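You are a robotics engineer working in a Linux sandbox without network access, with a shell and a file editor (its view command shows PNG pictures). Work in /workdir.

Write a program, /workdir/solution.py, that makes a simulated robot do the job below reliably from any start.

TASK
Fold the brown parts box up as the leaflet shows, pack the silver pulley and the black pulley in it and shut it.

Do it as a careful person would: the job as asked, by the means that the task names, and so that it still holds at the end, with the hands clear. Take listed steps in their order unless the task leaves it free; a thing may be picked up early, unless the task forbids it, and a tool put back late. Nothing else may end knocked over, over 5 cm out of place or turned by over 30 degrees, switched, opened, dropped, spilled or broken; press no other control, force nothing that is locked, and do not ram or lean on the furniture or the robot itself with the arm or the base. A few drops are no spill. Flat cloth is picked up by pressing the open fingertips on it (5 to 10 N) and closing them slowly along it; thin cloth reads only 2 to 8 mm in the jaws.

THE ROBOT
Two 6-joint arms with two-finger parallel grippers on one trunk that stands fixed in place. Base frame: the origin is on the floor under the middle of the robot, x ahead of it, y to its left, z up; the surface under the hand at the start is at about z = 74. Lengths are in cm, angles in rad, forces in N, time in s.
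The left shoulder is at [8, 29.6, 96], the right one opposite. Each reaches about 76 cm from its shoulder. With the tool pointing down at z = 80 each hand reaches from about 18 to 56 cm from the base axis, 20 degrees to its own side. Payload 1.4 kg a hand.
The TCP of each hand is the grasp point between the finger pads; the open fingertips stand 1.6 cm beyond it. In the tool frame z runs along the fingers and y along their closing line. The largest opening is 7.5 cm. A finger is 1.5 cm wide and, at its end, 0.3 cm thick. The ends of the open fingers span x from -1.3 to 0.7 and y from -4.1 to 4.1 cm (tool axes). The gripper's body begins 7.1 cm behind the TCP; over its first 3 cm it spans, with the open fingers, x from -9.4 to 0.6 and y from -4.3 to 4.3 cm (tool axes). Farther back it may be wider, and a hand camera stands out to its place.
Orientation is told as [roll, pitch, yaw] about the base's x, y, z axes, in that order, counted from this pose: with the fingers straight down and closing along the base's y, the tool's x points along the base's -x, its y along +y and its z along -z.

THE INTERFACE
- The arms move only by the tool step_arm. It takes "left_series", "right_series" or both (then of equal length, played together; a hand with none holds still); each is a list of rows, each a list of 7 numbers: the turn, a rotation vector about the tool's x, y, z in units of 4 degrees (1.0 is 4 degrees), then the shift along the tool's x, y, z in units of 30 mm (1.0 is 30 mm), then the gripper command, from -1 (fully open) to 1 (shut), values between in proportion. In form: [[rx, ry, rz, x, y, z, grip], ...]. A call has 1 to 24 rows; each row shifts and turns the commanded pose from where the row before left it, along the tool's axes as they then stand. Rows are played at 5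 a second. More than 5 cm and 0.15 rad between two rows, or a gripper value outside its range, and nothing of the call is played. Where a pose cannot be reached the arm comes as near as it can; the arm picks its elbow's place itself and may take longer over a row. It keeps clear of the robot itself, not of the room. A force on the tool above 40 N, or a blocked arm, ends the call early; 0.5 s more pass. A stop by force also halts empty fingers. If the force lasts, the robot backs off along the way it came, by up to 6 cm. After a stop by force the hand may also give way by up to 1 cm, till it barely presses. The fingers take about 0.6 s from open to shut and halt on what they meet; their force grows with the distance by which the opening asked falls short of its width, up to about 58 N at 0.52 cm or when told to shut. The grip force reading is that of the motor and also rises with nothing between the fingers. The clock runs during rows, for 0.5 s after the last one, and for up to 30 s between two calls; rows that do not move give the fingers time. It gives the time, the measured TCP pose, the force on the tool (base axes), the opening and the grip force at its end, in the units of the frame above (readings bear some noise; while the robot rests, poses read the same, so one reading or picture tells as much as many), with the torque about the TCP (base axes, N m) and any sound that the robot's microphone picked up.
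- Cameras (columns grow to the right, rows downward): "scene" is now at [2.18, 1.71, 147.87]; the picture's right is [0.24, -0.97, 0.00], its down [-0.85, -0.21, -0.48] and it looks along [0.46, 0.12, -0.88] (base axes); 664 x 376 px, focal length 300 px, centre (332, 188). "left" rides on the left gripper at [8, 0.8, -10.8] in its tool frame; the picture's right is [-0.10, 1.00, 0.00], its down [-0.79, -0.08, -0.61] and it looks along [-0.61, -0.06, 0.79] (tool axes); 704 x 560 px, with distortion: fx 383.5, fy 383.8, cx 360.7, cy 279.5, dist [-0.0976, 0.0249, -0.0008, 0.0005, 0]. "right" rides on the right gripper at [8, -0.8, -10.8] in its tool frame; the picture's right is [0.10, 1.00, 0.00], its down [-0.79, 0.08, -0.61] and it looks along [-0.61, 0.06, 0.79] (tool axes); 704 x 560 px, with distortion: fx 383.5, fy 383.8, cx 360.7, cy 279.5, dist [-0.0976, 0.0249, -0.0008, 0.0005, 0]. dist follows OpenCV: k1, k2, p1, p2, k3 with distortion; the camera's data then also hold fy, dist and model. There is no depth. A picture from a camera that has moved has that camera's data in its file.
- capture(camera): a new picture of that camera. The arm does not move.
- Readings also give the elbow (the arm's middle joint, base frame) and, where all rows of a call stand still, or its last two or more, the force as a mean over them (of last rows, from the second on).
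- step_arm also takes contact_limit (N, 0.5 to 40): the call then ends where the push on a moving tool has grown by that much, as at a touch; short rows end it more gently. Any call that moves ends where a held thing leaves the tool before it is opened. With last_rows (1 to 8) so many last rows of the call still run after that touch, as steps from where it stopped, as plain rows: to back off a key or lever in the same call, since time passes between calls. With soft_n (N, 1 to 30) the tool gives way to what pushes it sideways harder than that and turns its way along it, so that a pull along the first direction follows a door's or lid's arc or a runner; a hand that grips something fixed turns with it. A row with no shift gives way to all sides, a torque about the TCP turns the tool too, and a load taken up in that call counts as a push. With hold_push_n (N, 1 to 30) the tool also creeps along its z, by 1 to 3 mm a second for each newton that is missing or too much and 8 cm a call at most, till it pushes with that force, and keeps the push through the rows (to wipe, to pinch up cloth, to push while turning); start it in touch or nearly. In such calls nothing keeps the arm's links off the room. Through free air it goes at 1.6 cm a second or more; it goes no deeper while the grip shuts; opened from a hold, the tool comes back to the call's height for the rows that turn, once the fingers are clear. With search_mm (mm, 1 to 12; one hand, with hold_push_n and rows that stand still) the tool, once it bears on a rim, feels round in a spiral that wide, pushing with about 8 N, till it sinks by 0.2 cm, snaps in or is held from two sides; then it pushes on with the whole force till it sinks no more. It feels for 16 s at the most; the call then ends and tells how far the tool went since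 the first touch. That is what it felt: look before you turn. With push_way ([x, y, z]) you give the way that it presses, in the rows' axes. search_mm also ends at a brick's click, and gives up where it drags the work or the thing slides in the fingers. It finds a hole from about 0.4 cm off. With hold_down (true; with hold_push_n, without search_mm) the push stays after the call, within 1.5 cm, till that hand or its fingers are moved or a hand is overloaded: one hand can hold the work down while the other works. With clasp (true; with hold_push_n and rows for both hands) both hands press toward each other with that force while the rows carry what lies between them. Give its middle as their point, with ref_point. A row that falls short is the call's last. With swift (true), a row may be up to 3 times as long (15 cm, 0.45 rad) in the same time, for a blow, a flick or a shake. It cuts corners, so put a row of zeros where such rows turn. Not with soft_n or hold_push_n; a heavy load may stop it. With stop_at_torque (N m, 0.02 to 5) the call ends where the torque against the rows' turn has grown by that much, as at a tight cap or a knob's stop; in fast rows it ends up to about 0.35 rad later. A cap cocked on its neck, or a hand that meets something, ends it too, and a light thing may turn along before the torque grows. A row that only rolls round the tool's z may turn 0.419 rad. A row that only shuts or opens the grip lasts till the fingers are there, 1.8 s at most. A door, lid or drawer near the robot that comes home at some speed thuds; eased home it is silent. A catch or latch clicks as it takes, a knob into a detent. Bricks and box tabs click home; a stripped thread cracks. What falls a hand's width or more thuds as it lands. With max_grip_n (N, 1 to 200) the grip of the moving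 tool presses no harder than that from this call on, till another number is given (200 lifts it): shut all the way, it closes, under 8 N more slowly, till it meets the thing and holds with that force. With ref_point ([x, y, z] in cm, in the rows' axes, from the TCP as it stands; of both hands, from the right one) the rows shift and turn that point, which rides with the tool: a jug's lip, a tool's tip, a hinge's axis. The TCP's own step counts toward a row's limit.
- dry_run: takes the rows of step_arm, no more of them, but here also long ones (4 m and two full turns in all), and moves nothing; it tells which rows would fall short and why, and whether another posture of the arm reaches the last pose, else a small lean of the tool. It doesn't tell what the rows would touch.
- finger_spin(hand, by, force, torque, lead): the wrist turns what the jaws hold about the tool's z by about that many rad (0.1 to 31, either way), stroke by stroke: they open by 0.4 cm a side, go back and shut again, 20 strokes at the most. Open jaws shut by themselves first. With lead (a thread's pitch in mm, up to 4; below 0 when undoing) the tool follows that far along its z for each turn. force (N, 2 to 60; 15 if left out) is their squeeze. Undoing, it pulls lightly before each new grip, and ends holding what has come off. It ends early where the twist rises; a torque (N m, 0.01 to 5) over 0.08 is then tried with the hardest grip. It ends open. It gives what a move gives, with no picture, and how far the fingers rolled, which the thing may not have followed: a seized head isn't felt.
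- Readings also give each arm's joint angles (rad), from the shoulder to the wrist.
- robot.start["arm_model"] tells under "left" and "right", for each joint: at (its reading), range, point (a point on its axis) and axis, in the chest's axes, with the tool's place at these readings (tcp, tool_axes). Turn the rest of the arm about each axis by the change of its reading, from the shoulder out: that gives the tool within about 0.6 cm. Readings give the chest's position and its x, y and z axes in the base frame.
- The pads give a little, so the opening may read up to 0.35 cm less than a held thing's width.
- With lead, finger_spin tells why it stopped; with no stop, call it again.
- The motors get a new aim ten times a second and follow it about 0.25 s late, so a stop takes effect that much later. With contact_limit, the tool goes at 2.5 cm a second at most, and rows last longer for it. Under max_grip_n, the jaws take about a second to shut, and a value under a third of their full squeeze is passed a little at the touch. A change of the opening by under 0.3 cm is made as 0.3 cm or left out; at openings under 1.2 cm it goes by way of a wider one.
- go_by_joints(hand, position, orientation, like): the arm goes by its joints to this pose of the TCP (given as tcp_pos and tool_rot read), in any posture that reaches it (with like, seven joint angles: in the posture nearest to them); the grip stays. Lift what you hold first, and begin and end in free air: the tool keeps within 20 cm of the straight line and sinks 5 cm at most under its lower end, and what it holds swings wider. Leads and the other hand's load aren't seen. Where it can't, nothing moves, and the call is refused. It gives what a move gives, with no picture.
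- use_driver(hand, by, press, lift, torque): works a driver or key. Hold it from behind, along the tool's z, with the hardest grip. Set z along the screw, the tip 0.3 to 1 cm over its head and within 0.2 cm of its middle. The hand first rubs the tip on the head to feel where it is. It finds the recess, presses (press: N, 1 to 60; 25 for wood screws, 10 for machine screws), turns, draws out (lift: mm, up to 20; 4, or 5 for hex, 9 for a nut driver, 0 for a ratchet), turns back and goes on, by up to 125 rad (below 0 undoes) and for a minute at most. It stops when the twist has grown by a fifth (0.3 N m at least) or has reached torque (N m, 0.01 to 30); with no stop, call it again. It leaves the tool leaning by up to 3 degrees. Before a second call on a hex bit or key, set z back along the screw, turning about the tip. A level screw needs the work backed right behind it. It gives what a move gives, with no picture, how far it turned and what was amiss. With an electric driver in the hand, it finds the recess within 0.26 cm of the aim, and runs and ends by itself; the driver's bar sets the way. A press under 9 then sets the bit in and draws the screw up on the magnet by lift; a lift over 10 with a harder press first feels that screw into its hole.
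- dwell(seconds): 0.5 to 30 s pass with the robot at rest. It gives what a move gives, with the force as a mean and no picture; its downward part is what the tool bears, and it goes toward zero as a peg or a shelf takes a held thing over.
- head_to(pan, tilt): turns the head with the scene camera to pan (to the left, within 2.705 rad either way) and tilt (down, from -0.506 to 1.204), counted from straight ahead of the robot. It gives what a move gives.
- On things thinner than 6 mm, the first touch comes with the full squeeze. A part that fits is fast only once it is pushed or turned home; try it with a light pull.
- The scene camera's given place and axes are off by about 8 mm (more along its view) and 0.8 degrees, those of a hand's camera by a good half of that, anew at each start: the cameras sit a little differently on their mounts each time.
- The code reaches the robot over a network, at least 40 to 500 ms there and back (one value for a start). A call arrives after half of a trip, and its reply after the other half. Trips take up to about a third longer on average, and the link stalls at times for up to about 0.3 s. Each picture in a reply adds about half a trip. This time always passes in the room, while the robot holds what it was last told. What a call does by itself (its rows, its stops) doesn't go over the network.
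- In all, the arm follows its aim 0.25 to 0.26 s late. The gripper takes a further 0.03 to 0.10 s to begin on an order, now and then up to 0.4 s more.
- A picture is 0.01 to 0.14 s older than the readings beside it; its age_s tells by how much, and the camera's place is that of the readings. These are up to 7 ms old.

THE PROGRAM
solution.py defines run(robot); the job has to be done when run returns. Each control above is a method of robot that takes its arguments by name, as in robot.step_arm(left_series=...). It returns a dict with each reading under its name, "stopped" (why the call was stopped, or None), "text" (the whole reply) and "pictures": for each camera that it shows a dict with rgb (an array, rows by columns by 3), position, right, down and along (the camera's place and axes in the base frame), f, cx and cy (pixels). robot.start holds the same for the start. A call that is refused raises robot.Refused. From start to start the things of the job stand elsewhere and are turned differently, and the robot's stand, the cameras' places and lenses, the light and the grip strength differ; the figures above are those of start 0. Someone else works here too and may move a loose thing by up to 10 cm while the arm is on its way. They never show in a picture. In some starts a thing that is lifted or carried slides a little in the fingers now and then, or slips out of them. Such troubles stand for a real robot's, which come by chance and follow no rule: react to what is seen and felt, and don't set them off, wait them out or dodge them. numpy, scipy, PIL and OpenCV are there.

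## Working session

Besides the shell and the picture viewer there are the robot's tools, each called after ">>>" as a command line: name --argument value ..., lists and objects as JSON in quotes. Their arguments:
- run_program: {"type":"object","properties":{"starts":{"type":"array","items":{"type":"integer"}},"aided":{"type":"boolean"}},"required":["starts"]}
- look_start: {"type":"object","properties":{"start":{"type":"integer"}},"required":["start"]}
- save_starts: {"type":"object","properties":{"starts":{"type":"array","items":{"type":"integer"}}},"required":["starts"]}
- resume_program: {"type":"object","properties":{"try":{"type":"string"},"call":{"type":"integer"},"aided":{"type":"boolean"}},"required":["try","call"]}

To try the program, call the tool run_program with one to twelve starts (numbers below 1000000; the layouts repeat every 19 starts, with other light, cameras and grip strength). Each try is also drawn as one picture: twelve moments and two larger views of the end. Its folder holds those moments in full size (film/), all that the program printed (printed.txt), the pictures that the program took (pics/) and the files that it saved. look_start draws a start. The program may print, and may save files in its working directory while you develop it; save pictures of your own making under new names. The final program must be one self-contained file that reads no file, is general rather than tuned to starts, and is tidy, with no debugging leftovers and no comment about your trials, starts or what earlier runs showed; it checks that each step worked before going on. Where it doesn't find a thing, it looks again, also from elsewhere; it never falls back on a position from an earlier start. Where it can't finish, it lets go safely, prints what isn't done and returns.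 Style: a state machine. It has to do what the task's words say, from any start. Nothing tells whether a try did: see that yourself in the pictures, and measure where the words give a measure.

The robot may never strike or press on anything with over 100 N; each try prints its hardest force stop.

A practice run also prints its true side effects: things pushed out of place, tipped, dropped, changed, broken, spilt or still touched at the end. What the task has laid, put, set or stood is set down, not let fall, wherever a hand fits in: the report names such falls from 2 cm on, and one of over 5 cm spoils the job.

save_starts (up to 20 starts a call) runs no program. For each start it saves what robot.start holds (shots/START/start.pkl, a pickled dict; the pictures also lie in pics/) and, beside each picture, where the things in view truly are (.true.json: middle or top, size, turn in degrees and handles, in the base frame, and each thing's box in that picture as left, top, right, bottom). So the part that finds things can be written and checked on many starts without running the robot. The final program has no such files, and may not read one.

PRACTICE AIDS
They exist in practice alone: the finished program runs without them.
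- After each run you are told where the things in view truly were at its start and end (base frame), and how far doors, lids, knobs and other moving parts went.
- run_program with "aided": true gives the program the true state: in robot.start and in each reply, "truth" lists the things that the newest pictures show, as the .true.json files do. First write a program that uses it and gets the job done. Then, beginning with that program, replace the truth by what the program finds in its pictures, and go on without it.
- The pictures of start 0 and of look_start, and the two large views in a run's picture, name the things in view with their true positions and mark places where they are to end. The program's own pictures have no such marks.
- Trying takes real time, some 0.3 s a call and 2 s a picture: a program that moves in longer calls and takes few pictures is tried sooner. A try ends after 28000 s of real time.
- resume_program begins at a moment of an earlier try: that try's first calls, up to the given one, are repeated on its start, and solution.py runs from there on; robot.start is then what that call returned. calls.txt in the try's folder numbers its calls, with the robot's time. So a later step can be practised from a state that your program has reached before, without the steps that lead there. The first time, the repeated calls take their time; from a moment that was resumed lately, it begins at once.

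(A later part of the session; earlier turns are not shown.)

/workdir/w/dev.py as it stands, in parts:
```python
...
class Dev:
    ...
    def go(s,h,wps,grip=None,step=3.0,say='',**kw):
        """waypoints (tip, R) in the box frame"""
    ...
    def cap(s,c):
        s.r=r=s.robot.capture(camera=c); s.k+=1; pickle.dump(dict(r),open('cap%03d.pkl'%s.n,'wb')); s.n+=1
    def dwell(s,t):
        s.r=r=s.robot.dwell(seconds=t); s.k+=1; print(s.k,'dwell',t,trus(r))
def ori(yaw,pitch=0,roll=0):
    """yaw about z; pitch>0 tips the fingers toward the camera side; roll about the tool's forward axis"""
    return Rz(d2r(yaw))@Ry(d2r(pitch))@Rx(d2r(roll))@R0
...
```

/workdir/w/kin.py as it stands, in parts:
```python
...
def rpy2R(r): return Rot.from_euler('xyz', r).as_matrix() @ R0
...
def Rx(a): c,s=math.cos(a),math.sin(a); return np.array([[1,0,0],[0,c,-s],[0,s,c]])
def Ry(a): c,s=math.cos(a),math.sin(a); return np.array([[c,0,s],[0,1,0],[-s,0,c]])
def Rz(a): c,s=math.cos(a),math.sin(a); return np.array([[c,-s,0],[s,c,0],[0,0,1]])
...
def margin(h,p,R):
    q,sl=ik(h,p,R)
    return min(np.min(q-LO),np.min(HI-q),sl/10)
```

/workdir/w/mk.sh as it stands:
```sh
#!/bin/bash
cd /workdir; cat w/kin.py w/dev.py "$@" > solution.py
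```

>>> run_program --starts '[11]' --aided true

```text
start 11: the program ran to its end; ended at 28 s after 24 calls; force stops 0; side effects: none; picture: runs/008_start11/film.png
truly, at the start (base frame, cm): brown parts box middle [47.7, 7.2, 74.1], turned 7.0 degrees; silver pulley middle [63.7, -22.3, 75.3], turned -145.0 degrees; brown parts box inside top [47.7, 7.3, 74.3], turned 7.0 degrees; black pulley middle [45.5, -20.2, 75.3], turned -8.0 degrees; brown parts box left front ear middle [38.0, -4.3, 74.1], turned to 0.0 degrees (shut 90.0, open 0.0); brown parts box lid flap middle [44.3, 35.9, 74.1], turned to 0.0 degrees (shut 90.0, open 0.0); brown parts box left lid wing middle [35.2, 25.8, 74.1], turned to 0.0 degrees (shut 90.0, open 0.0); brown parts box inner wall middle [49.5, -7.4, 74.1], turned to 0.0 degrees (shut 90.0, open 0.0); brown parts box wall top middle [49.2, -5.2, 74.1], turned to 0.0 degrees (shut 90.0, open 0.0); brown parts box front wall middle [49.0, -2.9, 74.1], turned to -0.0 degrees (shut 90.0, open 0.0); brown parts box lid middle [45.4, 26.8, 74.1], turned to 0.0 degrees (shut 90.0, open 0.0); brown parts box left side middle [36.7, 5.8, 74.1], turned to 0.0 degrees (shut 90.0, open 0.0); brown parts box left back ear middle [35.5, 15.8, 74.1], turned to 0.0 degrees (shut 90.0, open 0.0); brown parts box right lid wing middle [55.4, 28.2, 74.1], turned to 0.0 degrees (shut 90.0, open 0.0); brown parts box back wall middle [46.5, 17.2, 74.1], turned to -0.0 degrees (shut 90.0, open 0.0); brown parts box right front ear middle [60.0, -1.7, 74.1], turned to 0.0 degrees (shut 90.0, open 0.0)
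truly, at the end (base frame, cm): brown parts box middle [47.8, 7.1, 74.2], turned 6.0 degrees; silver pulley middle [63.7, -22.3, 75.3], turned -145.0 degrees; brown parts box inside top [47.8, 7.3, 74.3], turned 6.0 degrees; brown parts box left side middle [36.8, 5.9, 74.2], turned to -0.1 degrees (shut 90.0, open 0.0); brown parts box left front ear middle [37.9, -4.3, 74.2], turned to 0.0 degrees (shut 90.0, open 0.0); brown parts box left back ear middle [35.7, 15.9, 74.2], turned to 0.0 degrees (shut 90.0, open 0.0); brown parts box front wall middle [49.0, -3.0, 74.2], turned to 0.0 degrees (shut 90.0, open 0.0); brown parts box back wall middle [46.7, 17.1, 74.2], turned to -0.0 degrees (shut 90.0, open 0.0); brown parts box wall top middle [49.2, -5.3, 74.2], turned to -0.0 degrees (shut 90.0, open 0.0); brown parts box inner wall middle [49.5, -7.5, 74.2], turned to 0.0 degrees (shut 90.0, open 0.0); brown parts box left lid wing middle [35.5, 25.8, 74.2], turned to 0.0 degrees (shut 90.0, open 0.0); brown parts box right side middle [58.9, 8.3, 74.2], turned to 0.0 degrees (shut 90.0, open 0.0); brown parts box lid middle [45.7, 26.7, 74.2], turned to 0.0 degrees (shut 90.0, open 0.0); brown parts box right front ear middle [60.0, -1.9, 74.2], turned to 0.1 degrees (shut 90.0, open 0.0); brown parts box right back ear middle [57.7, 18.3, 74.2], turned to 0.0 degrees (shut 90.0, open 0.0); brown parts box lid flap middle [44.7, 35.8, 74.2], turned to 0.0 degrees (shut 90.0, open 0.0)
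truly, parts that move: brown parts box left front ear turns from 90 (shut) to 0 (open) degrees: 0 at the start, 0 to 0 on the way, 0 at the end; brown parts box lid flap turns from 90 (shut) to 0 (open) degrees: 0 at the start, 0 to 0 on the way, 0 at the end; brown parts box left lid wing turns from 90 (shut) to 0 (open) degrees: 0 at the start, 0 to 0 on the way, 0 at the end; brown parts box inner wall turns from 90 (shut) to 0 (open) degrees: 0 at the start, 0 to 0 on the way, 0 at the end; brown parts box wall top turns from 90 (shut) to 0 (open) degrees: 0 at the start, 0 to 0 on the way, -0 at the end; brown parts box front wall turns from 90 (shut) to 0 (open) degrees: -0 at the start, -0 to -0 on the way, 0 at the end; brown parts box lid turns from 90 (shut) to 0 (open) degrees: 0 at the start, 0 to 0 on the way, 0 at the end; brown parts box left side turns from 90 (shut) to 0 (open) degrees: 0 at the start, -0.1 to 0.3 on the way, -0.1 at the end
 2.1 ] w 4.99/5.00 0.5  box=(48.2, 7.2, 74.1, 7.0, 0)
10 12s r a=5 cmd [-10.59   0.    -0.7 ] tip [-9.89  0.4   0.59] F [-2.   -2.37  2.8 ] w 4.61/4.60 0.0  box=(48.4, 7.2, 74.1, 7.0, 0)
11 13s r a=10 cmd [-10.37   0.    -0.54] tip [-9.86  0.32  0.76] F [-5.55 -4.96  4.1 ] w 4.21/4.20 0.0  box=(48.3, 7.2, 74.1, 7.0, 0)
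MARGIN right [-10.14   0.    -0.41] (array([ 0.82,  1.52,  0.24,  1.53,  1.34, -0.87]), -0.6781431838557239)
13 14s r a=15 cmd [-10.14   0.    -0.41] tip [-10.58  -0.34   0.21] F [1.03 0.98 4.  ] w 3.80/3.80 0.0  box=(48.2, 7.2, 74.1, 7.0, 0)
MARGIN right [-9.9   0.   -0.32] (array([ 0.8 ,  1.53,  0.24,  1.59,  1.28, -0.91]), -2.570780348812839)
   NOTE right hand out of reach, approached as far as the arm can: row 1 (row 1: joint 4 at its end (1 is at the shoulder); short by 0.4 cm and 0.087 rad)
14 15s r a=20 cmd [-9.9   0.   -0.32] tip [-9.71  0.4   0.96] F [0.42 0.15 4.6 ] w 3.39/3.40 0.0  box=(48.1, 7.2, 74.1, 7.0, 0)
MARGIN right [-9.66  0.   -0.27] (array([ 0.78,  1.54,  0.24,  1.66,  1.24, -0.94]), -4.462940612428113)
   NOTE right hand out of reach, approached as far as the arm can: row 1 (row 1: joint 4 at its end (1 is at the shoulder); short by 0.4 cm and 0.087 rad)
16 17s r a=25 cmd [-9.66  0.   -0.27] tip [-9.52  0.59  1.51] F [-1.55 -1.93  4.7 ] w 2.99/3.00 0.1  box=(48.0, 7.2, 74.1, 6.0, 0)
MARGIN right [-9.43  0.   -0.37] (array([ 0.78,  1.54,  0.24,  1.66,  1.24, -0.94]), -4.644677752677978)
17 18s r a=25 cmd [-9.43  0.   -0.37] tip [-10.05  -0.03   0.86] F [-0.59 -0.73  3.1 ] w 2.46/2.50 0.1  box=(47.9, 7.2, 74.1, 6.0, 0)
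MARGIN right [-9.21  0.   -0.48] (array([ 0.78,  1.55,  0.24,  1.66,  1.24, -0.95]), -4.826929071059041)
   NOTE right hand out of reach, approached as far as the arm can: row 1 (row 1: joint 4 at its end (1 is at the shoulder); short by 0.4 cm and 0.0 rad)
18 19s r a=25 cmd [-9.21  0.   -0.48] tip [-9.87  0.1   0.83] F [-1.34 -0.24  2.9 ] w 1.97/2.00 0.1  box=(47.8, 7.1, 74.1, 6.0, 0)
MARGIN right [-8.98  0.   -0.58] (array([ 0.78,  1.55,  0.24,  1.65,  1.24, -0.95]), -5.009689689818863)
19 20s r a=25 cmd [-8.98  0.   -0.58] tip [-9.79  0.07  0.76] F [-0.61  0.78  3.6 ] w 1.48/1.50 0.2  box=(47.7, 7.1, 74.1, 6.0, 0)
21 22s r  cmd [-9.3  0.   0.1] tip [-10.01   0.44   0.96] F [1.61 3.23 3.9 ] w 3.97/4.00 0.0  box=(48.1, 7.1, 74.2, 6.0, 0)
22 23s r  cmd [-9.3  0.   5.1] tip [-11.35  -0.3    4.72] F [ 1.8   1.49 -0.6 ] w 6.96/7.00 0.1  box=(47.8, 7.1, 74.2, 6.0, 0)
23 dwell 5  box=(47.8, 7.1, 74.2, 6.0, 0)
```

```bash
cd /workdir; cat > w/crops.py <<'EOF'
import sys,glob,subprocess
from PIL import Image, ImageDraw
# crops.py cam cols scale box [first last] [run]
cam,cols,sc=sys.argv[1],int(sys.argv[2]),float(sys.argv[3]); box=eval(sys.argv[4])
sl=eval(sys.argv[5]) if len(sys.argv)>5 else slice(1,None)
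R=sys.argv[6] if len(sys.argv)>6 else sorted(glob.glob('/workdir/runs/*'))[-1]
fs=sorted(glob.glob(f'{R}/pics/*_{cam}.png'))
fs=fs[sl] if isinstance(sl,slice) else [fs[i] for i in sl]
W,H=int((box[2]-box[0])*sc),int((box[3]-box[1])*sc)
im=Image.new('RGB',(W*cols,H*((len(fs)+cols-1)//cols)))
for j,f in enumerate(fs):
    t=Image.open(f).crop(box).resize((W,H),Image.LANCZOS); ImageDraw.Draw(t).text((3,3),f.split('/')[-1][:-4],fill=(255,255,0)); im.paste(t,((j%cols)*W,(j//cols)*H))
im.save('/workdir/w/a.png')
EOF
python3 w/crops.py right 3 1.1 "(150,60,550,360)"
```

```text
(no output)
```

View /workdir/w/a.png

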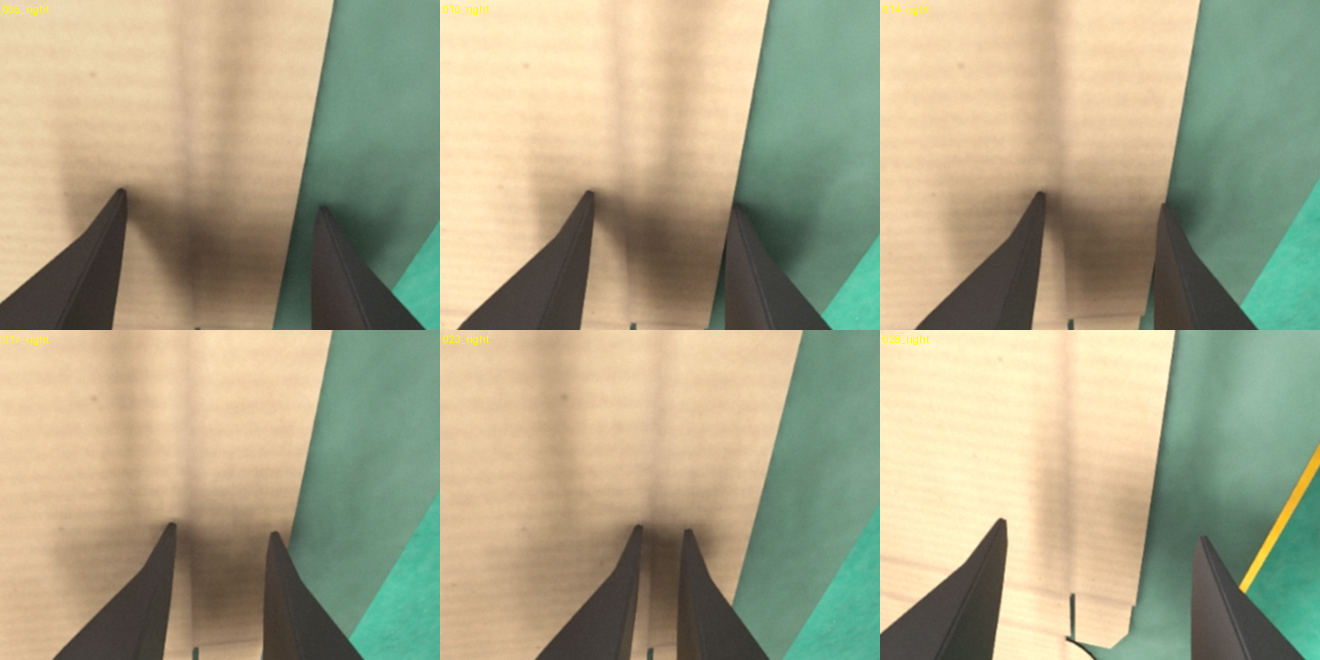

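```bash
cd /workdir; cat > w/vis.py <<'EOF'
import cv2
CARD = 0.3
TABLE = 74.0
def _mirror(poly): return [(-x, y) for x, y in poly][::-1]
def _sym(half): return half + _mirror(half)
_side = [(9.15, -7.82), (13.07, -7.82), (13.07, 7.82), (9.15, 7.82)]
_fear = [(9.45, -12.85), (11.9, -12.85), (12.92, -10.85), (12.92, -7.82), (9.45, -7.82)]
_bear = [(9.45, 7.82), (12.92, 7.82), (12.92, 10.55), (11.85, 12.45), (9.45, 12.45)]
_wing = [(8.68, 12.65), (9.3, 12.8), (9.9, 13.25), (10.6, 14.0), (11.2, 15.0), (11.7, 16.05), (11.7, 25.5), (8.68, 26.7)]
# name: parent, point on the crease, crease axis, outline (anticlockwise, on the flat blank)
PANELS = {
    'floor': (None, None, None, _sym([(9.15, -8.16), (9.15, 8.16)])),
    'LS': ('floor', (-9.15, 0), (0, 1), _mirror(_side)),
    'RS': ('floor', (9.15, 0), (0, -1), _side),
    'LFE': ('LS', (0, -7.82), (-1, 0), _mirror(_fear)),
    'RFE': ('RS', (0, -7.82), (-1, 0), _fear),
    'LBE': ('LS', (0, 7.82), (1, 0), _mirror(_bear)),
    'RBE': ('RS', (0, 7.82), (1, 0), _bear),
    'FW': ('floor', (0, -8.16), (-1, 0), _sym([(9.3, -12.07), (9.3, -9.2), (9.15, -8.16)])),
    'WT': ('FW', (0, -12.07), (-1, 0), _sym([(8.9, -12.73), (8.9, -12.07)])),
    'IW': ('WT', (0, -12.73), (-1, 0), _sym([(3.25, -16.45), (3.4, -16.75), (6.7, -16.75), (6.85, -16.45), (8.6, -16.45), (8.9, -12.73)])),
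    'BW': ('floor', (0, 8.16), (1, 0), _sym([(9.15, 8.16), (9.15, 12.05)])),
    'LID': ('BW', (0, 12.05), (1, 0), _sym([(8.68, 12.05), (8.68, 27.34)])),
    'LW': ('LID', (-8.68, 0), (0, 1), _mirror(_wing)),
    'RW': ('LID', (8.68, 0), (0, -1), _wing),
    'FL': ('LID', (0, 27.34), (1, 0), _sym([(8.1, 27.34), (6.9, 30.45)])),
}
SLOT = [(3.25, -7.3), (6.85, -7.3), (6.85, -7.7), (3.25, -7.7)]
def K_of(p):
    return p['f'], p.get('fy', p['f']), p['cx'], p['cy'], np.array(p.get('dist', np.zeros(5)), float)
def project(K, C):
    fx, fy, cx, cy, D = K
    z = np.maximum(C[..., 2], 1e-3); u = np.clip(C[..., 0] / z, -1.6, 1.6); v = np.clip(C[..., 1] / z, -1.6, 1.6); r2 = u * u + v * v
    k = 1 + D[0] * r2 + D[1] * r2 * r2
    return np.stack([fx * (u * k + 2 * D[2] * u * v + D[3] * (r2 + 2 * u * u)) + cx, fy * (v * k + D[2] * (r2 + 2 * v * v) + 2 * D[3] * u * v) + cy], -1)
def unproject(K, px):
    fx, fy, cx, cy, D = K
    uv = cv2.undistortPoints(np.asarray(px, float).reshape(-1, 1, 2), np.array([[fx, 0, cx], [0, fy, cy], [0, 0, 1]]), D).reshape(-1, 2)
    return np.c_[uv, np.ones(len(uv))]
def sample(img, px):
    s = px.shape[:-1]; m = px.reshape(-1, s[-1], 2).astype('f4')
    o = cv2.remap(img, m[..., 0], m[..., 1], cv2.INTER_LINEAR, borderMode=cv2.BORDER_REPLICATE)
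    return o.reshape(s + img.shape[2:])
EOF
cat > w/outline.py <<'EOF'
exec(open('/workdir/w/kin.py').read()); exec(open('/workdir/w/vis.py').read())
import pickle,glob
from scipy.optimize import least_squares
np.set_printoptions(precision=2,suppress=True,linewidth=200)
# half outline (x>0), anticlockwise from the front centre
H=np.array([(0,-16.45),(3.25,-16.45),(3.4,-16.75),(6.7,-16.75),(6.85,-16.45),(8.6,-16.45),(8.9,-12.73),(8.9,-12.07),(9.3,-12.07),
 (9.45,-12.85),(11.9,-12.85),(12.92,-10.85),(12.92,-7.82),(13.07,-7.82),(13.07,7.82),(12.92,7.82),(12.92,10.55),(11.85,12.45),(9.45,12.45),
 (8.68,12.65),(9.3,12.8),(9.9,13.25),(10.6,14),(11.2,15),(11.7,16.05),(11.7,25.5),(8.68,26.7),(8.68,27.34),(8.1,27.34),(6.9,30.45),(0,30.45),
 (3.25,-7.3),(6.85,-7.3),(6.85,-7.7),(3.25,-7.7)],float)
SEG=[(0,1),(2,3),(4,5),(5,6),(9,10),(10,11),(11,12),(13,14),(15,16),(16,17),(17,18),(20,21),(21,22),(22,23),(23,24),(24,25),(25,26),(28,29),(29,30),(31,32),(33,34),(32,33),(34,31)]
S=[(k,t,s) for k,(a,b) in enumerate(SEG) for s in (1,-1) for n in [max(1,int(np.linalg.norm(H[a]-H[b])/0.4))] for t in (np.linspace(0.15,0.85,n) if n>1 else [0.5])]
S=np.array(S); ki=S[:,0].astype(int); A=np.array(SEG)[ki,0]; B=np.array(SEG)[ki,1]
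dv=H[B]-H[A]; N=np.c_[dv[:,1],-dv[:,0]]/np.linalg.norm(dv,axis=1)[:,None]
def pts(off):
    o=off.reshape(-1,2); P=H[A]+dv*S[:,1:2]+N*(o[ki,0]+o[ki,1]*(S[:,1]-.5))[:,None]
    return np.c_[P[:,0]*S[:,2],P[:,1],np.full(len(P),0.3)], np.c_[N[:,0]*S[:,2],N[:,1],0*N[:,0]]
def measure(p,Rc,tc,off,rng):
    K=K_of(p); P,Nn=pts(off); C=P@Rc.T+tc; px=project(K,C); T=np.cross(Nn,[0,0,1])
    tg=project(K,(P+0.05*T)@Rc.T+tc)-px; n=np.c_[tg[:,1],-tg[:,0]]; n/=np.linalg.norm(n,axis=1)[:,None]+1e-9
    n*=np.sign(np.sum(n*(project(K,(P+0.05*Nn)@Rc.T+tc)-px),1))[:,None]
    ts=np.arange(-rng-2,rng+2.01,0.5); img=p['rgb'].astype('f4')
    prof=sample(cv2.GaussianBlur(img,(0,0),0.7),px[:,None]+n[:,None]*ts[None,:,None])
    c=prof[...,0]; dr=c[:,:-2]-c[:,2:]; j=np.argmax(dr[:,3:-3],1)+3; i=np.arange(len(j))
    a,b,e=dr[i,j-1],dr[i,j],dr[i,j+1]; t=ts[j+1]+0.25*np.clip((a-e)/(a-2*b+e-1e-9),-2,2)
    ins=prof[i,np.maximum(j-5,0)]; out=prof[i,np.minimum(j+9,len(ts)-1)]
    ok=(px[:,0]>8)&(px[:,0]<695)&(px[:,1]>8)&(px[:,1]<550)&(ins[:,0]>1.08*ins[:,1])&(ins[:,0]>100)&(b>10)&((out[:,1]>out[:,0]*1.1)|(ki>18))
    return ok,px+n*t[:,None],n
def fit(p,Rc,tc,off):
    K=K_of(p)
    for rng in (35,20,8,4,3):
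        ok,q,n=measure(p,Rc,tc,off,rng); P,_=pts(off)
        f=lambda x:np.sum((project(K,P[ok]@(Rot.from_rotvec(x[:3]).as_matrix()@Rc).T+tc+x[3:])-q[ok])*n[ok],1)
        r=least_squares(f,np.zeros(6),loss='cauchy',f_scale=rng/6); Rc=Rot.from_rotvec(r.x[:3]).as_matrix()@Rc; tc=tc+r.x[3:]
    return Rc,tc,ok,q,n,np.sqrt(np.median(r.fun**2))
def truebox(r):
    T={t['name']:t for t in r['truth']}; a=[];b=[]
    for n,k,v in (('brown parts box','centre',(0,0)),('brown parts box lid','centre',(0,19.73)),('brown parts box lid','pivot',(0,12.05)),('brown parts box inner wall','centre',(0,-14.65)),('brown parts box inner wall','pivot',(0,-12.73)),('brown parts box left side','centre',(-11.11,0)),('brown parts box right side','centre',(11.11,0)),('brown parts box left lid wing','pivot',(-8.68,19.73)),('brown parts box right lid wing','pivot',(8.68,19.73)),('brown parts box front wall','pivot',(0,-8.16)),('brown parts box back wall','pivot',(0,8.16))):
        if n in T: a.append(complex(*v)); b.append(complex(*T[n][k][:2]))
    a=np.array(a);b=np.array(b); z=np.sum((b-b.mean())*np.conj(a-a.mean())); z/=abs(z); c=b.mean()-z*a.mean()
    return np.array([c.real,c.imag,74.]),Rz(np.angle(z))
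if __name__=='__main__':
    off=np.zeros(2*len(SEG)); V=[]
    for f in sorted(glob.glob('runs/003_start8/cap*.pkl'))[:10]:
        r=pickle.load(open(f,'rb')); p=r['pictures']['left']; bp,bR=truebox(r)
        Rw=np.array([p['right'],p['down'],p['along']]); Rc=Rw@bR; tc=Rw@(bp-p['position'])
        Rc,tc,ok,q,n,e=fit(p,Rc,tc,off); V.append([p,Rc,tc,ok,q,n])
        print(ok.sum(),'%.2f'%e,'cam err pos',bp-bR@Rc.T@tc-p['position'],'rot',np.degrees(Rot.from_matrix(bR@Rc.T@Rw).as_rotvec()))
    for it in range(2):
        def f(x):
            P,_=pts(x[:len(off)]); o=[x[:len(off)]*0.5,[100*x[2*7]]]
            for i,(p,Rc,tc,ok,q,n) in enumerate(V):
                y=x[len(off)+6*i:][:6]; o.append(np.sum((project(K_of(p),P[ok]@(Rot.from_rotvec(y[:3]).as_matrix()@Rc).T+tc+y[3:])-q[ok])*n[ok],1))
            return np.concatenate(o)
        r=least_squares(f,np.r_[off,np.zeros(6*len(V))],loss='cauchy',f_scale=0.5); off=r.x[:len(off)]
        for v in V: v[1:]=fit(v[0],v[1],v[2],off)[:5]
    print(np.sqrt(np.median(r.fun**2)))
    for k,(a,b) in enumerate(SEG):
        d=H[b]-H[a]; n=np.array([d[1],-d[0]])/np.linalg.norm(d); print(H[a],H[b],off[2*k:2*k+2],'->',H[a]+n*(off[2*k]-off[2*k+1]/2),H[b]+n*(off[2*k]+off[2*k+1]/2))
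    np.save('w/off.npy',off)
EOF
python3 w/outline.py
```

```text
319 0.25 cam err pos [-0.3  -0.23 -0.89] rot [-1.13 -2.22 -1.32]
174 0.11 cam err pos [-0.33 -0.33 -0.97] rot [-1.2  -2.09 -1.31]
253 0.24 cam err pos [-0.32 -0.29 -0.91] rot [-1.17 -2.2  -1.28]
244 0.25 cam err pos [-0.12 -0.09 -0.9 ] rot [-1.03 -2.18 -1.55]
149 0.17 cam err pos [-0.4  -0.34 -1.11] rot [-1.43 -2.28 -1.26]
236 0.26 cam err pos [-0.24 -0.26 -0.88] rot [-1.24 -2.03 -1.39]
234 0.30 cam err pos [-0.23 -0.31 -0.86] rot [-0.58 -2.55 -1.48]
137 0.12 cam err pos [-0.24 -0.29 -0.94] rot [-1.16 -2.01 -1.25]
161 0.14 cam err pos [-0.43 -0.44 -0.92] rot [-0.98 -2.4  -1.09]
119 0.22 cam err pos [ 0.12 -0.24 -0.81] rot [-0.55 -1.76 -1.27]
0.06912277877112397
[  0.   -16.45] [  3.25 -16.45] [0.03 0.  ] -> [  0.   -16.48] [  3.25 -16.48]
[  3.4  -16.75] [  6.7  -16.75] [ 0.03 -0.  ] -> [  3.4  -16.79] [  6.7  -16.78]
[  6.85 -16.45] [  8.6  -16.45] [ 0.03 -0.  ] -> [  6.85 -16.48] [  8.6  -16.48]
[  8.6  -16.45] [  8.9  -12.73] [-0.01 -0.01] -> [  8.6  -16.45] [  8.89 -12.73]
[  9.45 -12.85] [ 11.9  -12.85] [0.04 0.  ] -> [  9.45 -12.89] [ 11.9  -12.89]
[ 11.9  -12.85] [ 12.92 -10.85] [-0.02 -0.02] -> [ 11.89 -12.85] [ 12.89 -10.84]
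[ 12.92 -10.85] [12.92 -7.82] [-0.04 -0.01] -> [ 12.88 -10.85] [12.87 -7.82]
[13.07 -7.82] [13.07  7.82] [-0.  0.] -> [13.07 -7.82] [13.07  7.82]
[12.92  7.82] [12.92 10.55] [-0.04  0.01] -> [12.87  7.82] [12.88 10.55]
[12.92 10.55] [11.85 12.45] [-0.01  0.1 ] -> [12.86 10.52] [11.89 12.47]
[11.85 12.45] [ 9.45 12.45] [0.04 0.01] -> [11.85 12.48] [ 9.45 12.49]
[ 9.3 12.8] [ 9.9  13.25] [0.01 0.  ] -> [ 9.31 12.79] [ 9.91 13.24]
[ 9.9  13.25] [10.6 14. ] [ 0.03 -0.01] -> [ 9.93 13.23] [10.62 13.98]
[10.6 14. ] [11.2 15. ] [0.04 0.04] -> [10.61 13.99] [11.25 14.97]
[11.2 15. ] [11.7  16.05] [0.06 0.03] -> [11.24 14.98] [11.77 16.02]
[11.7  16.05] [11.7 25.5] [ 0.12 -0.  ] -> [11.82 16.05] [11.82 25.5 ]
[11.7 25.5] [ 8.68 26.7 ] [ 0.1  -0.01] -> [11.74 25.6 ] [ 8.71 26.79]
[ 8.1  27.34] [ 6.9  30.45] [0.17 0.01] -> [ 8.26 27.4 ] [ 7.07 30.51]
[ 6.9  30.45] [ 0.   30.45] [ 0.06 -0.  ] -> [ 6.9  30.51] [ 0.   30.51]
[ 3.25 -7.3 ] [ 6.85 -7.3 ] [0.01 0.  ] -> [ 3.25 -7.3 ] [ 6.85 -7.31]
[ 6.85 -7.7 ] [ 3.25 -7.7 ] [-0.03 -0.  ] -> [ 6.85 -7.73] [ 3.25 -7.73]
[ 6.85 -7.3 ] [ 6.85 -7.7 ] [-0.02 -0.  ] -> [ 6.87 -7.3 ] [ 6.87 -7.7 ]
[ 3.25 -7.7 ] [ 3.25 -7.3 ] [-0.04 -0.  ] -> [ 3.21 -7.7 ] [ 3.21 -7.3 ]
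```

```bash
cd /workdir; python3 - <<'EOF'
from PIL import Image
import numpy as np,glob
def gam(im): return Image.fromarray((255*(np.asarray(im)/255.)**0.55).astype('u1'))
im=Image.new('RGB',(1500,900))
a=Image.open('runs/008_start11/pics/028_right.png')
im.paste(gam(a.crop((220,210,300,330)).resize((400,600),Image.BICUBIC)),(0,0))
im.paste(gam(a.crop((420,225,500,345)).resize((400,600),Image.BICUBIC)),(400,0))
a=Image.open(sorted(glob.glob('runs/006_start11/pics/*_right.png'))[1])
im.paste(gam(a.crop((0,300,233,560)).resize((700,780),Image.BICUBIC)),(800,0))
im.save('w/a.png')
EOF
```

```text
(no output)
```

View /workdir/w/a.png

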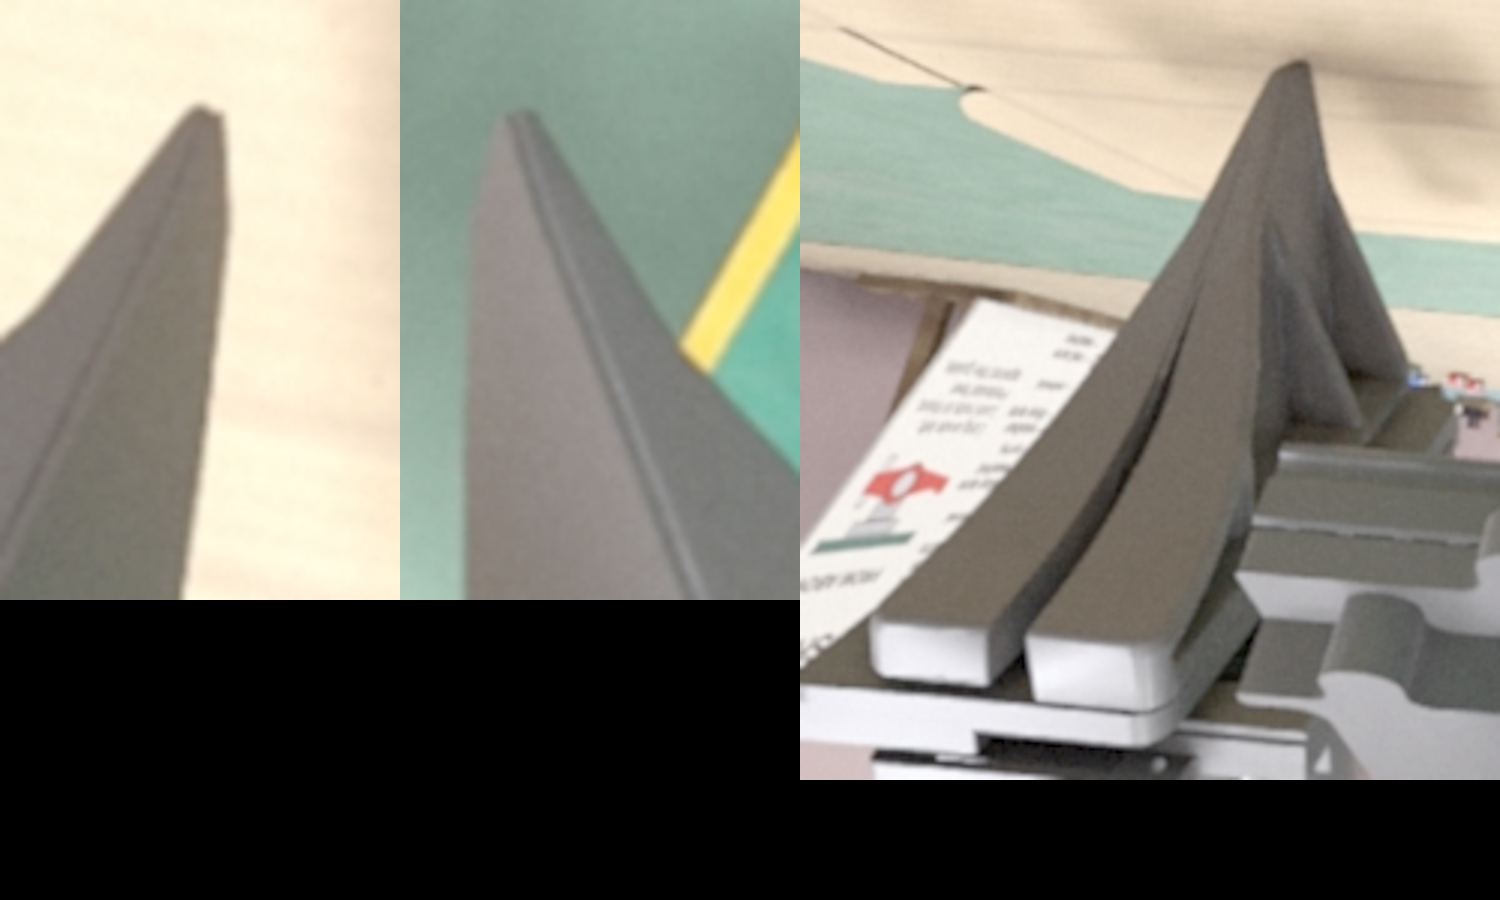

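```bash
cd /workdir; cat >> w/vis.py <<'EOF'
def finger_apex(rgb, guess, reach=26):
    """Sub-pixel place of a dark fingertip that points up in a hand picture."""
    x0, y0 = int(guess[0]) - reach - 14, int(guess[1]) - reach
    cut = rgb[y0:y0 + 2 * reach + 20, x0:x0 + 2 * reach + 28, 1].astype('f4')
    big = cv2.resize(cv2.GaussianBlur(cut, (0, 0), 0.6), None, fx=4, fy=4, interpolation=cv2.INTER_CUBIC)
    dark = np.percentile(big[-40:], 12); level = np.median(big[:60]); apex = None
    for _ in range(2):
        if level < 1.5 * dark + 8: return None
        n, lab, st, _ = cv2.connectedComponentsWithStats((big < (dark + level) / 2).astype('u1'))
        if n < 2: return None
        ys, xs = np.nonzero(lab == 1 + np.argmax(st[1:, 4]))
        top = ys.min()
        if top < 16: return None
        near = ys < top + 12
        if np.ptp(xs[near]) > 60: return None
        apex = np.array([xs[near].mean(), np.percentile(ys[near], 5)])
        ax = int(apex[0]); level = np.median(big[top - 16:top - 8, max(ax - 16, 0):ax + 16]); dark = np.median(big[top + 12:top + 24, max(ax - 4, 0):ax + 4])
    return (apex + 0.5) / 4 - 0.5 + [x0, y0]
EOF
python3 - <<'EOF'
exec(open('/workdir/w/kin.py').read()); exec(open('/workdir/w/vis.py').read())
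import pickle
np.set_printoptions(precision=2,suppress=True,linewidth=200)
for h in ('left','right'):
    M=[]
    for s in range(19):
        d=pickle.load(open(f'/workdir/shots/{s}/start.pkl','rb')); p=d['pictures'][h]; K=K_of(p)
        R=rpy2R(d[h+'_tool_rot']); t=np.array(d[h+'_tcp_pos']); Rw=np.array([p['right'],p['down'],p['along']])
        Rct=R.T@Rw.T; tct=R.T@(p['position']-t)
        if s<2: print(Rct.round(4).tolist(),tct)
        w=d[h+'_width']/2+0.1
        A=[finger_apex(p['rgb'],project(K,Rct.T@(np.array([0,sg*w,1.6])-tct))) for sg in (-1,1)]
        if A[0] is None or A[1] is None: print(s,'none'); continue
        r=unproject(K,A)@Rct.T
        # depths so that the two points differ by 2w along y
        l=np.linalg.lstsq(np.c_[-r[0],r[1]],[0,2*w,0],rcond=None)[0]
        a,b=tct+r[0]*l[0],tct+r[1]*l[1]; M.append(np.r_[(a+b)/2,b-a]); print(s,np.array(A).ravel(),M[-1])
    print(h,np.mean(M,0),np.std(M,0))
EOF
```

```text
[[-0.0992, -0.7874, -0.6083], [0.995, -0.0803, -0.0585], [-0.0029, -0.6112, 0.7915]] [  8.     0.79 -10.8 ]
0 [264.13 242.38 468.02 226.38] [ 0.61  0.24  1.57 -0.06  7.7  -0.03]
[[-0.0967, -0.7861, -0.6105], [0.9953, -0.0753, -0.0606], [0.0016, -0.6134, 0.7897]] [  8.03   0.81 -10.72]
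1 [261.4  250.88 467.83 233.38] [0.48 0.14 1.28 0.02 7.7  0.01]
2 [266.86 243.12 478.87 225.12] [0.84 0.43 1.12 0.01 7.7  0.01]
3 [263.54 246.88 468.72 231.88] [ 0.51  0.22  1.41 -0.06  7.69 -0.04]
4 [254.37 248.12 459.27 230.62] [ 0.56 -0.12  1.4   0.01  7.7   0.  ]
5 [254.18 239.12 469.71 218.38] [1.16 0.12 1.01 0.07 7.7  0.04]
6 [262.51 242.12 462.23 223.38] [ 0.44 -0.    1.87  0.06  7.7   0.04]
7 [253.27 239.62 467.   224.38] [ 1.    0.02  1.05 -0.07  7.69 -0.04]
8 [264.85 242.88 479.5  224.62] [0.97 0.48 0.96 0.01 7.69 0.01]
9 none
10 [258.72 243.62 470.82 225.88] [ 0.85  0.19  1.11 -0.01  7.7  -0.01]
11 [268.51 249.62 477.19 232.62] [ 0.56  0.47  1.19 -0.03  7.71 -0.02]
12 [245.57 244.12 451.12 226.38] [ 0.65 -0.47  1.42  0.01  7.7   0.  ]
13 [262.31 252.38 474.08 235.12] [ 0.6   0.27  0.91 -0.01  7.69 -0.01]
14 [276.01 257.09 475.07 240.88] [-0.07  0.5   1.56  0.01  7.7   0.01]
15 [268.   254.12 461.41 237.88] [-0.12  0.06  2.    0.    7.69  0.  ]
16 [251.76 247.38 475.44 230.88] [ 1.09  0.12  0.41 -0.06  7.7  -0.04]
17 [261.9  255.88 464.48 238.62] [0.13 0.05 1.36 0.02 7.7  0.02]
18 [251.83 240.38 460.42 221.62] [ 0.95 -0.2   1.38  0.02  7.7   0.01]
left [ 0.62  0.14  1.28 -0.    7.7  -0.  ] [0.36 0.25 0.36 0.04 0.01 0.02]
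[[0.0968, -0.7871, -0.6094], [0.9953, 0.0749, 0.0613], [-0.0027, -0.6124, 0.7906]] [  8.    -0.78 -10.8 ]
0 [268.1  228.88 467.88 245.62] [ 0.42  0.33  1.71 -0.01  7.7  -0.01]
[[0.0992, -0.7863, -0.6099], [0.9951, 0.0788, 0.0601], [0.0008, -0.6128, 0.7902]] [  8.02  -0.78 -10.81]
1 none
2 [252.35 231.88 457.94 248.88] [ 0.44 -0.22  1.29  0.01  7.7   0.01]
3 none
4 [247.04 227.88 457.7  246.62] [ 0.74 -0.32  1.08 -0.04  7.7  -0.02]
5 [270.15 222.38 466.38 240.8 ] [ 0.41  0.3   2.04 -0.06  7.7  -0.03]
6 [256.66 231.38 453.28 247.62] [ 0.14 -0.23  1.85  0.01  7.7   0.01]
7 none
8 none
9 [257.59 238.12 456.49 256.12] [-0.03 -0.15  1.49 -0.05  7.69 -0.03]
10 [267.1  218.88 484.89 236.62] [1.34 0.47 0.84 0.01 7.7  0.01]
11 [253.05 230.38 449.65 247.62] [ 0.17 -0.31  1.92 -0.05  7.71 -0.03]
12 [256.13 219.62 476.09 238.12] [1.31 0.12 0.72 0.01 7.7  0.01]
13 [248.46 222.38 455.11 241.12] [ 0.78 -0.33  1.42 -0.04  7.69 -0.03]
14 none
15 [240.99 222.12 453.5  239.62] [ 1.   -0.55  1.1   0.    7.69  0.  ]
16 [258.86 225.12 458.8  240.12] [ 0.47 -0.07  1.81  0.06  7.7   0.04]
17 none
18 [256.76 235.38 468.16 254.12] [ 0.62  0.01  0.85 -0.04  7.7  -0.02]
right [ 0.6  -0.07  1.39 -0.01  7.7  -0.01] [0.41 0.29 0.43 0.03 0.01 0.02]
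```

```bash
cd /workdir; python3 - <<'EOF'
s=open('w/vis.py').read()
s=s.replace("_fear = [(9.45, -12.85), (11.9, -12.85), (12.92, -10.85), (12.92, -7.82), (9.45, -7.82)]","_fear = [(9.45, -12.87), (11.88, -12.87), (12.87, -10.85), (12.87, -7.82), (9.45, -7.82)]")
s=s.replace("_bear = [(9.45, 7.82), (12.92, 7.82), (12.92, 10.55), (11.85, 12.45), (9.45, 12.45)]","_bear = [(9.45, 7.82), (12.87, 7.82), (12.87, 10.5), (11.88, 12.48), (9.45, 12.48)]")
s=s.replace("(9.3, 12.8), (9.9, 13.25), (10.6, 14.0), (11.2, 15.0), (11.7, 16.05), (11.7, 25.5), (8.68, 26.7)]","(9.3, 12.8), (9.92, 13.24), (10.62, 13.99), (11.24, 14.98), (11.82, 16.1), (11.82, 25.57), (8.68, 26.8)]")
s=s.replace("[(3.25, -16.45), (3.4, -16.75), (6.7, -16.75), (6.85, -16.45), (8.6, -16.45), (8.9, -12.73)]","[(3.25, -16.47), (3.4, -16.77), (6.7, -16.77), (6.85, -16.47), (8.6, -16.47), (8.89, -12.73)]")
s=s.replace("[(8.1, 27.34), (6.9, 30.45)]","[(8.28, 27.34), (7.07, 30.5)]")
s=s.replace("SLOT = [(3.25, -7.3), (6.85, -7.3), (6.85, -7.7), (3.25, -7.7)]","SLOT = [(3.22, -7.3), (6.87, -7.3), (6.87, -7.73), (3.22, -7.73)]")
s+='''
NAMES = list(PANELS)
def in_polygon(poly, pts):
    x, y = pts[..., 0], pts[..., 1]; inside = np.zeros(x.shape, bool)
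    for (x0, y0), (x1, y1) in zip(poly, poly[1:] + poly[:1]):
        if y0 != y1: inside ^= ((y0 > y) != (y1 > y)) & (x < x0 + (y - y0) * (x1 - x0) / (y1 - y0))
    return inside
def _cut_edges(gap=0.4):
    rows = []
    loops = [(i, PANELS[n][3]) for i, n in enumerate(NAMES)] + [(0, SLOT), (0, _mirror(SLOT))]
    for k, (i, poly) in enumerate(loops):
        for a, b in zip(np.array(poly), np.roll(poly, -1, 0)):
            L = np.linalg.norm(b - a)
            if L < 0.35: continue
            n = np.array([b[1] - a[1], a[0] - b[0]]) / L; m = max(1, int(L / gap))
            for t in (np.arange(m) + 0.5) / m:
                p = a + t * (b - a)
                if k >= len(NAMES) or not any(in_polygon(PANELS[o][3], p + 0.03 * n) for o in NAMES): rows.append([*p, 0, *n, 0, i])
    rows = np.array(rows)
    return rows[:, :3], rows[:, 3:6], rows[:, 6].astype(int)
EDGE_P, EDGE_N, EDGE_OF = _cut_edges()
def panel_frames(angles):
    Rs, ts = [np.eye(3)], [np.array([0, 0, CARD / 2])]
    for n in NAMES[1:]:
        parent, p, a, _ = PANELS[n]; j = NAMES.index(parent); p = np.array([*p, 0.]); q = math.radians(angles.get(n, 0.))
        R = Rx(q * a[0]) if a[0] else Ry(q * a[1])
        Rs.append(Rs[j] @ R); ts.append(Rs[j] @ (p - R @ p) + ts[j])
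    return np.array(Rs), np.array(ts)
def fit_flat(p, Rc, tc, ranges=(35, 20, 8, 4, 3), prior=(0.06, 2.0)):
    K = K_of(p); img = cv2.GaussianBlur(p['rgb'].astype('f4'), (0, 0), 0.7); H, W = img.shape[:2]
    P = EDGE_P + [0, 0, CARD]; Tn = np.cross(EDGE_N, [0, 0, 1]); R00, e0 = Rc, -Rc.T @ tc
    for rng in ranges:
        C = P @ Rc.T + tc; px = project(K, C)
        tg = project(K, (P + 0.05 * Tn) @ Rc.T + tc) - px; n = np.c_[tg[:, 1], -tg[:, 0]]; n /= np.linalg.norm(n, axis=1)[:, None] + 1e-9
        n *= np.sign(np.sum(n * (project(K, (P + 0.05 * EDGE_N) @ Rc.T + tc) - px), 1))[:, None]
        ts = np.arange(-rng - 2, rng + 2.01, 0.5)
        prof = sample(img, px[:, None] + n[:, None] * ts[None, :, None])
        c = prof[..., 0]; dr = c[:, :-2] - c[:, 2:]; j = np.argmax(dr[:, 3:-3], 1) + 3; i = np.arange(len(j))
        a, b, e = dr[i, j - 1], dr[i, j], dr[i, j + 1]; t = ts[j + 1] + 0.25 * np.clip((a - e) / (a - 2 * b + e - 1e-9), -2, 2)
        q = px + n * t[:, None]; ins = sample(img, (q - 3 * n)[:, None])[:, 0]; out = sample(img, q[:, None] + n[:, None] * np.array([3, 5, 8, 12])[None, :, None])
        ok = (C[:, 2] > 3) & (px[:, 0] > 8) & (px[:, 0] < W - 8) & (px[:, 1] > 8) & (px[:, 1] < H - 8) & (ins[:, 0] > 1.03 * ins[:, 1]) & (ins[:, 0] > 90) & (b > 8) & (out[..., 1] > 1.1 * out[..., 0]).any(1)
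        def f(x):
            R = Rot.from_rotvec(x[:3]).as_matrix() @ Rc; t = tc + x[3:]
            return np.r_[np.sum((project(K, P[ok] @ R.T + t) - q[ok]) * n[ok], 1), Rot.from_matrix(R @ R00.T).as_rotvec() / prior[0] * rng / 8, (-R.T @ t - e0) / prior[1] * rng / 8]
        r = least_squares(f, np.zeros(6), loss='cauchy', f_scale=rng / 6); Rc = Rot.from_rotvec(r.x[:3]).as_matrix() @ Rc; tc = tc + r.x[3:]
    good = np.abs(r.fun[:-6]) < 0.8
    return Rc, tc, int(good.sum()), np.sqrt(np.median(r.fun ** 2)), np.linalg.inv(r.jac.T @ r.jac + 1e-9 * np.eye(6))
'''
s=s.replace("import cv2\n","import cv2\nfrom scipy.optimize import least_squares\n")
open('w/vis.py','w').write(s)
s=open('w/outline.py').read()
i=s.index('def truebox'); j=s.index("if __name__")
open('w/dev.py','a').write(s[i:j])
s=open('w/dev.py').read()
s=s.replace("pickle.dump(dict(r),open('cap%03d.pkl'%s.n,'wb'))","pickle.dump(dict(r,cmd=dict(s.cmd)),open('cap%03d.pkl'%s.n,'wb'))")
open('w/dev.py','w').write(s)
EOF
sed -i 's#cat w/kin.py w/dev.py#cat w/kin.py w/vis.py w/dev.py#' w/mk.sh
cat > w/e.py <<'EOF'
def run(robot):
    d=Dev(robot); rng=np.random.default_rng(1)
    d.go('right',[((0,-40,22),ori(20))],1)
    for h,sg,cen in (('left',-1,(0,4)),('right',1,(2,-5))):
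        d.go(h,[((cen[0],cen[1],10),ori(0))],-1); d.cap(h)
        d.go(h,[((cen[0],cen[1],10),ori(0))],1); d.dwell(0.5); d.cap(h)
        n=0
        for yaw in (0,45,90,110):
            k=0
            while k<4:
                p=np.array([cen[0]+rng.uniform(-6,8),cen[1]+rng.uniform(-6,6),rng.uniform(5,14)]); R=ori(sg*yaw,rng.uniform(-25,25),rng.uniform(-30,30))
                if margin(h,*d.w(p,R))<0.25: continue
                d.go(h,[(p,R)]); d.cap(h); k+=1
        yaw=sg*60; c=(2,7) if h=='left' else (-3,-9)
        for pitch,roll in ((-35,0),(-20,0),(-10,0),(0,0),(10,0),(20,0),(-15,25),(-15,-25)):
            R=ori(yaw,pitch,roll)
            d.go(h,[((*c,3),R)]); d.go(h,[((*c,1.5),R)],step=0.5); d.cap(h)
            d.go(h,[((*c,-0.8),R)],step=0.4); d.cap(h)
            d.go(h,[((*c,3),R)],step=1)
        d.go(h,[((-4,30,22),ori(0))] if h=='left' else [((0,-20,15),ori(20))])
EOF
w/mk.sh w/e.py
```

```text
(no output)
```

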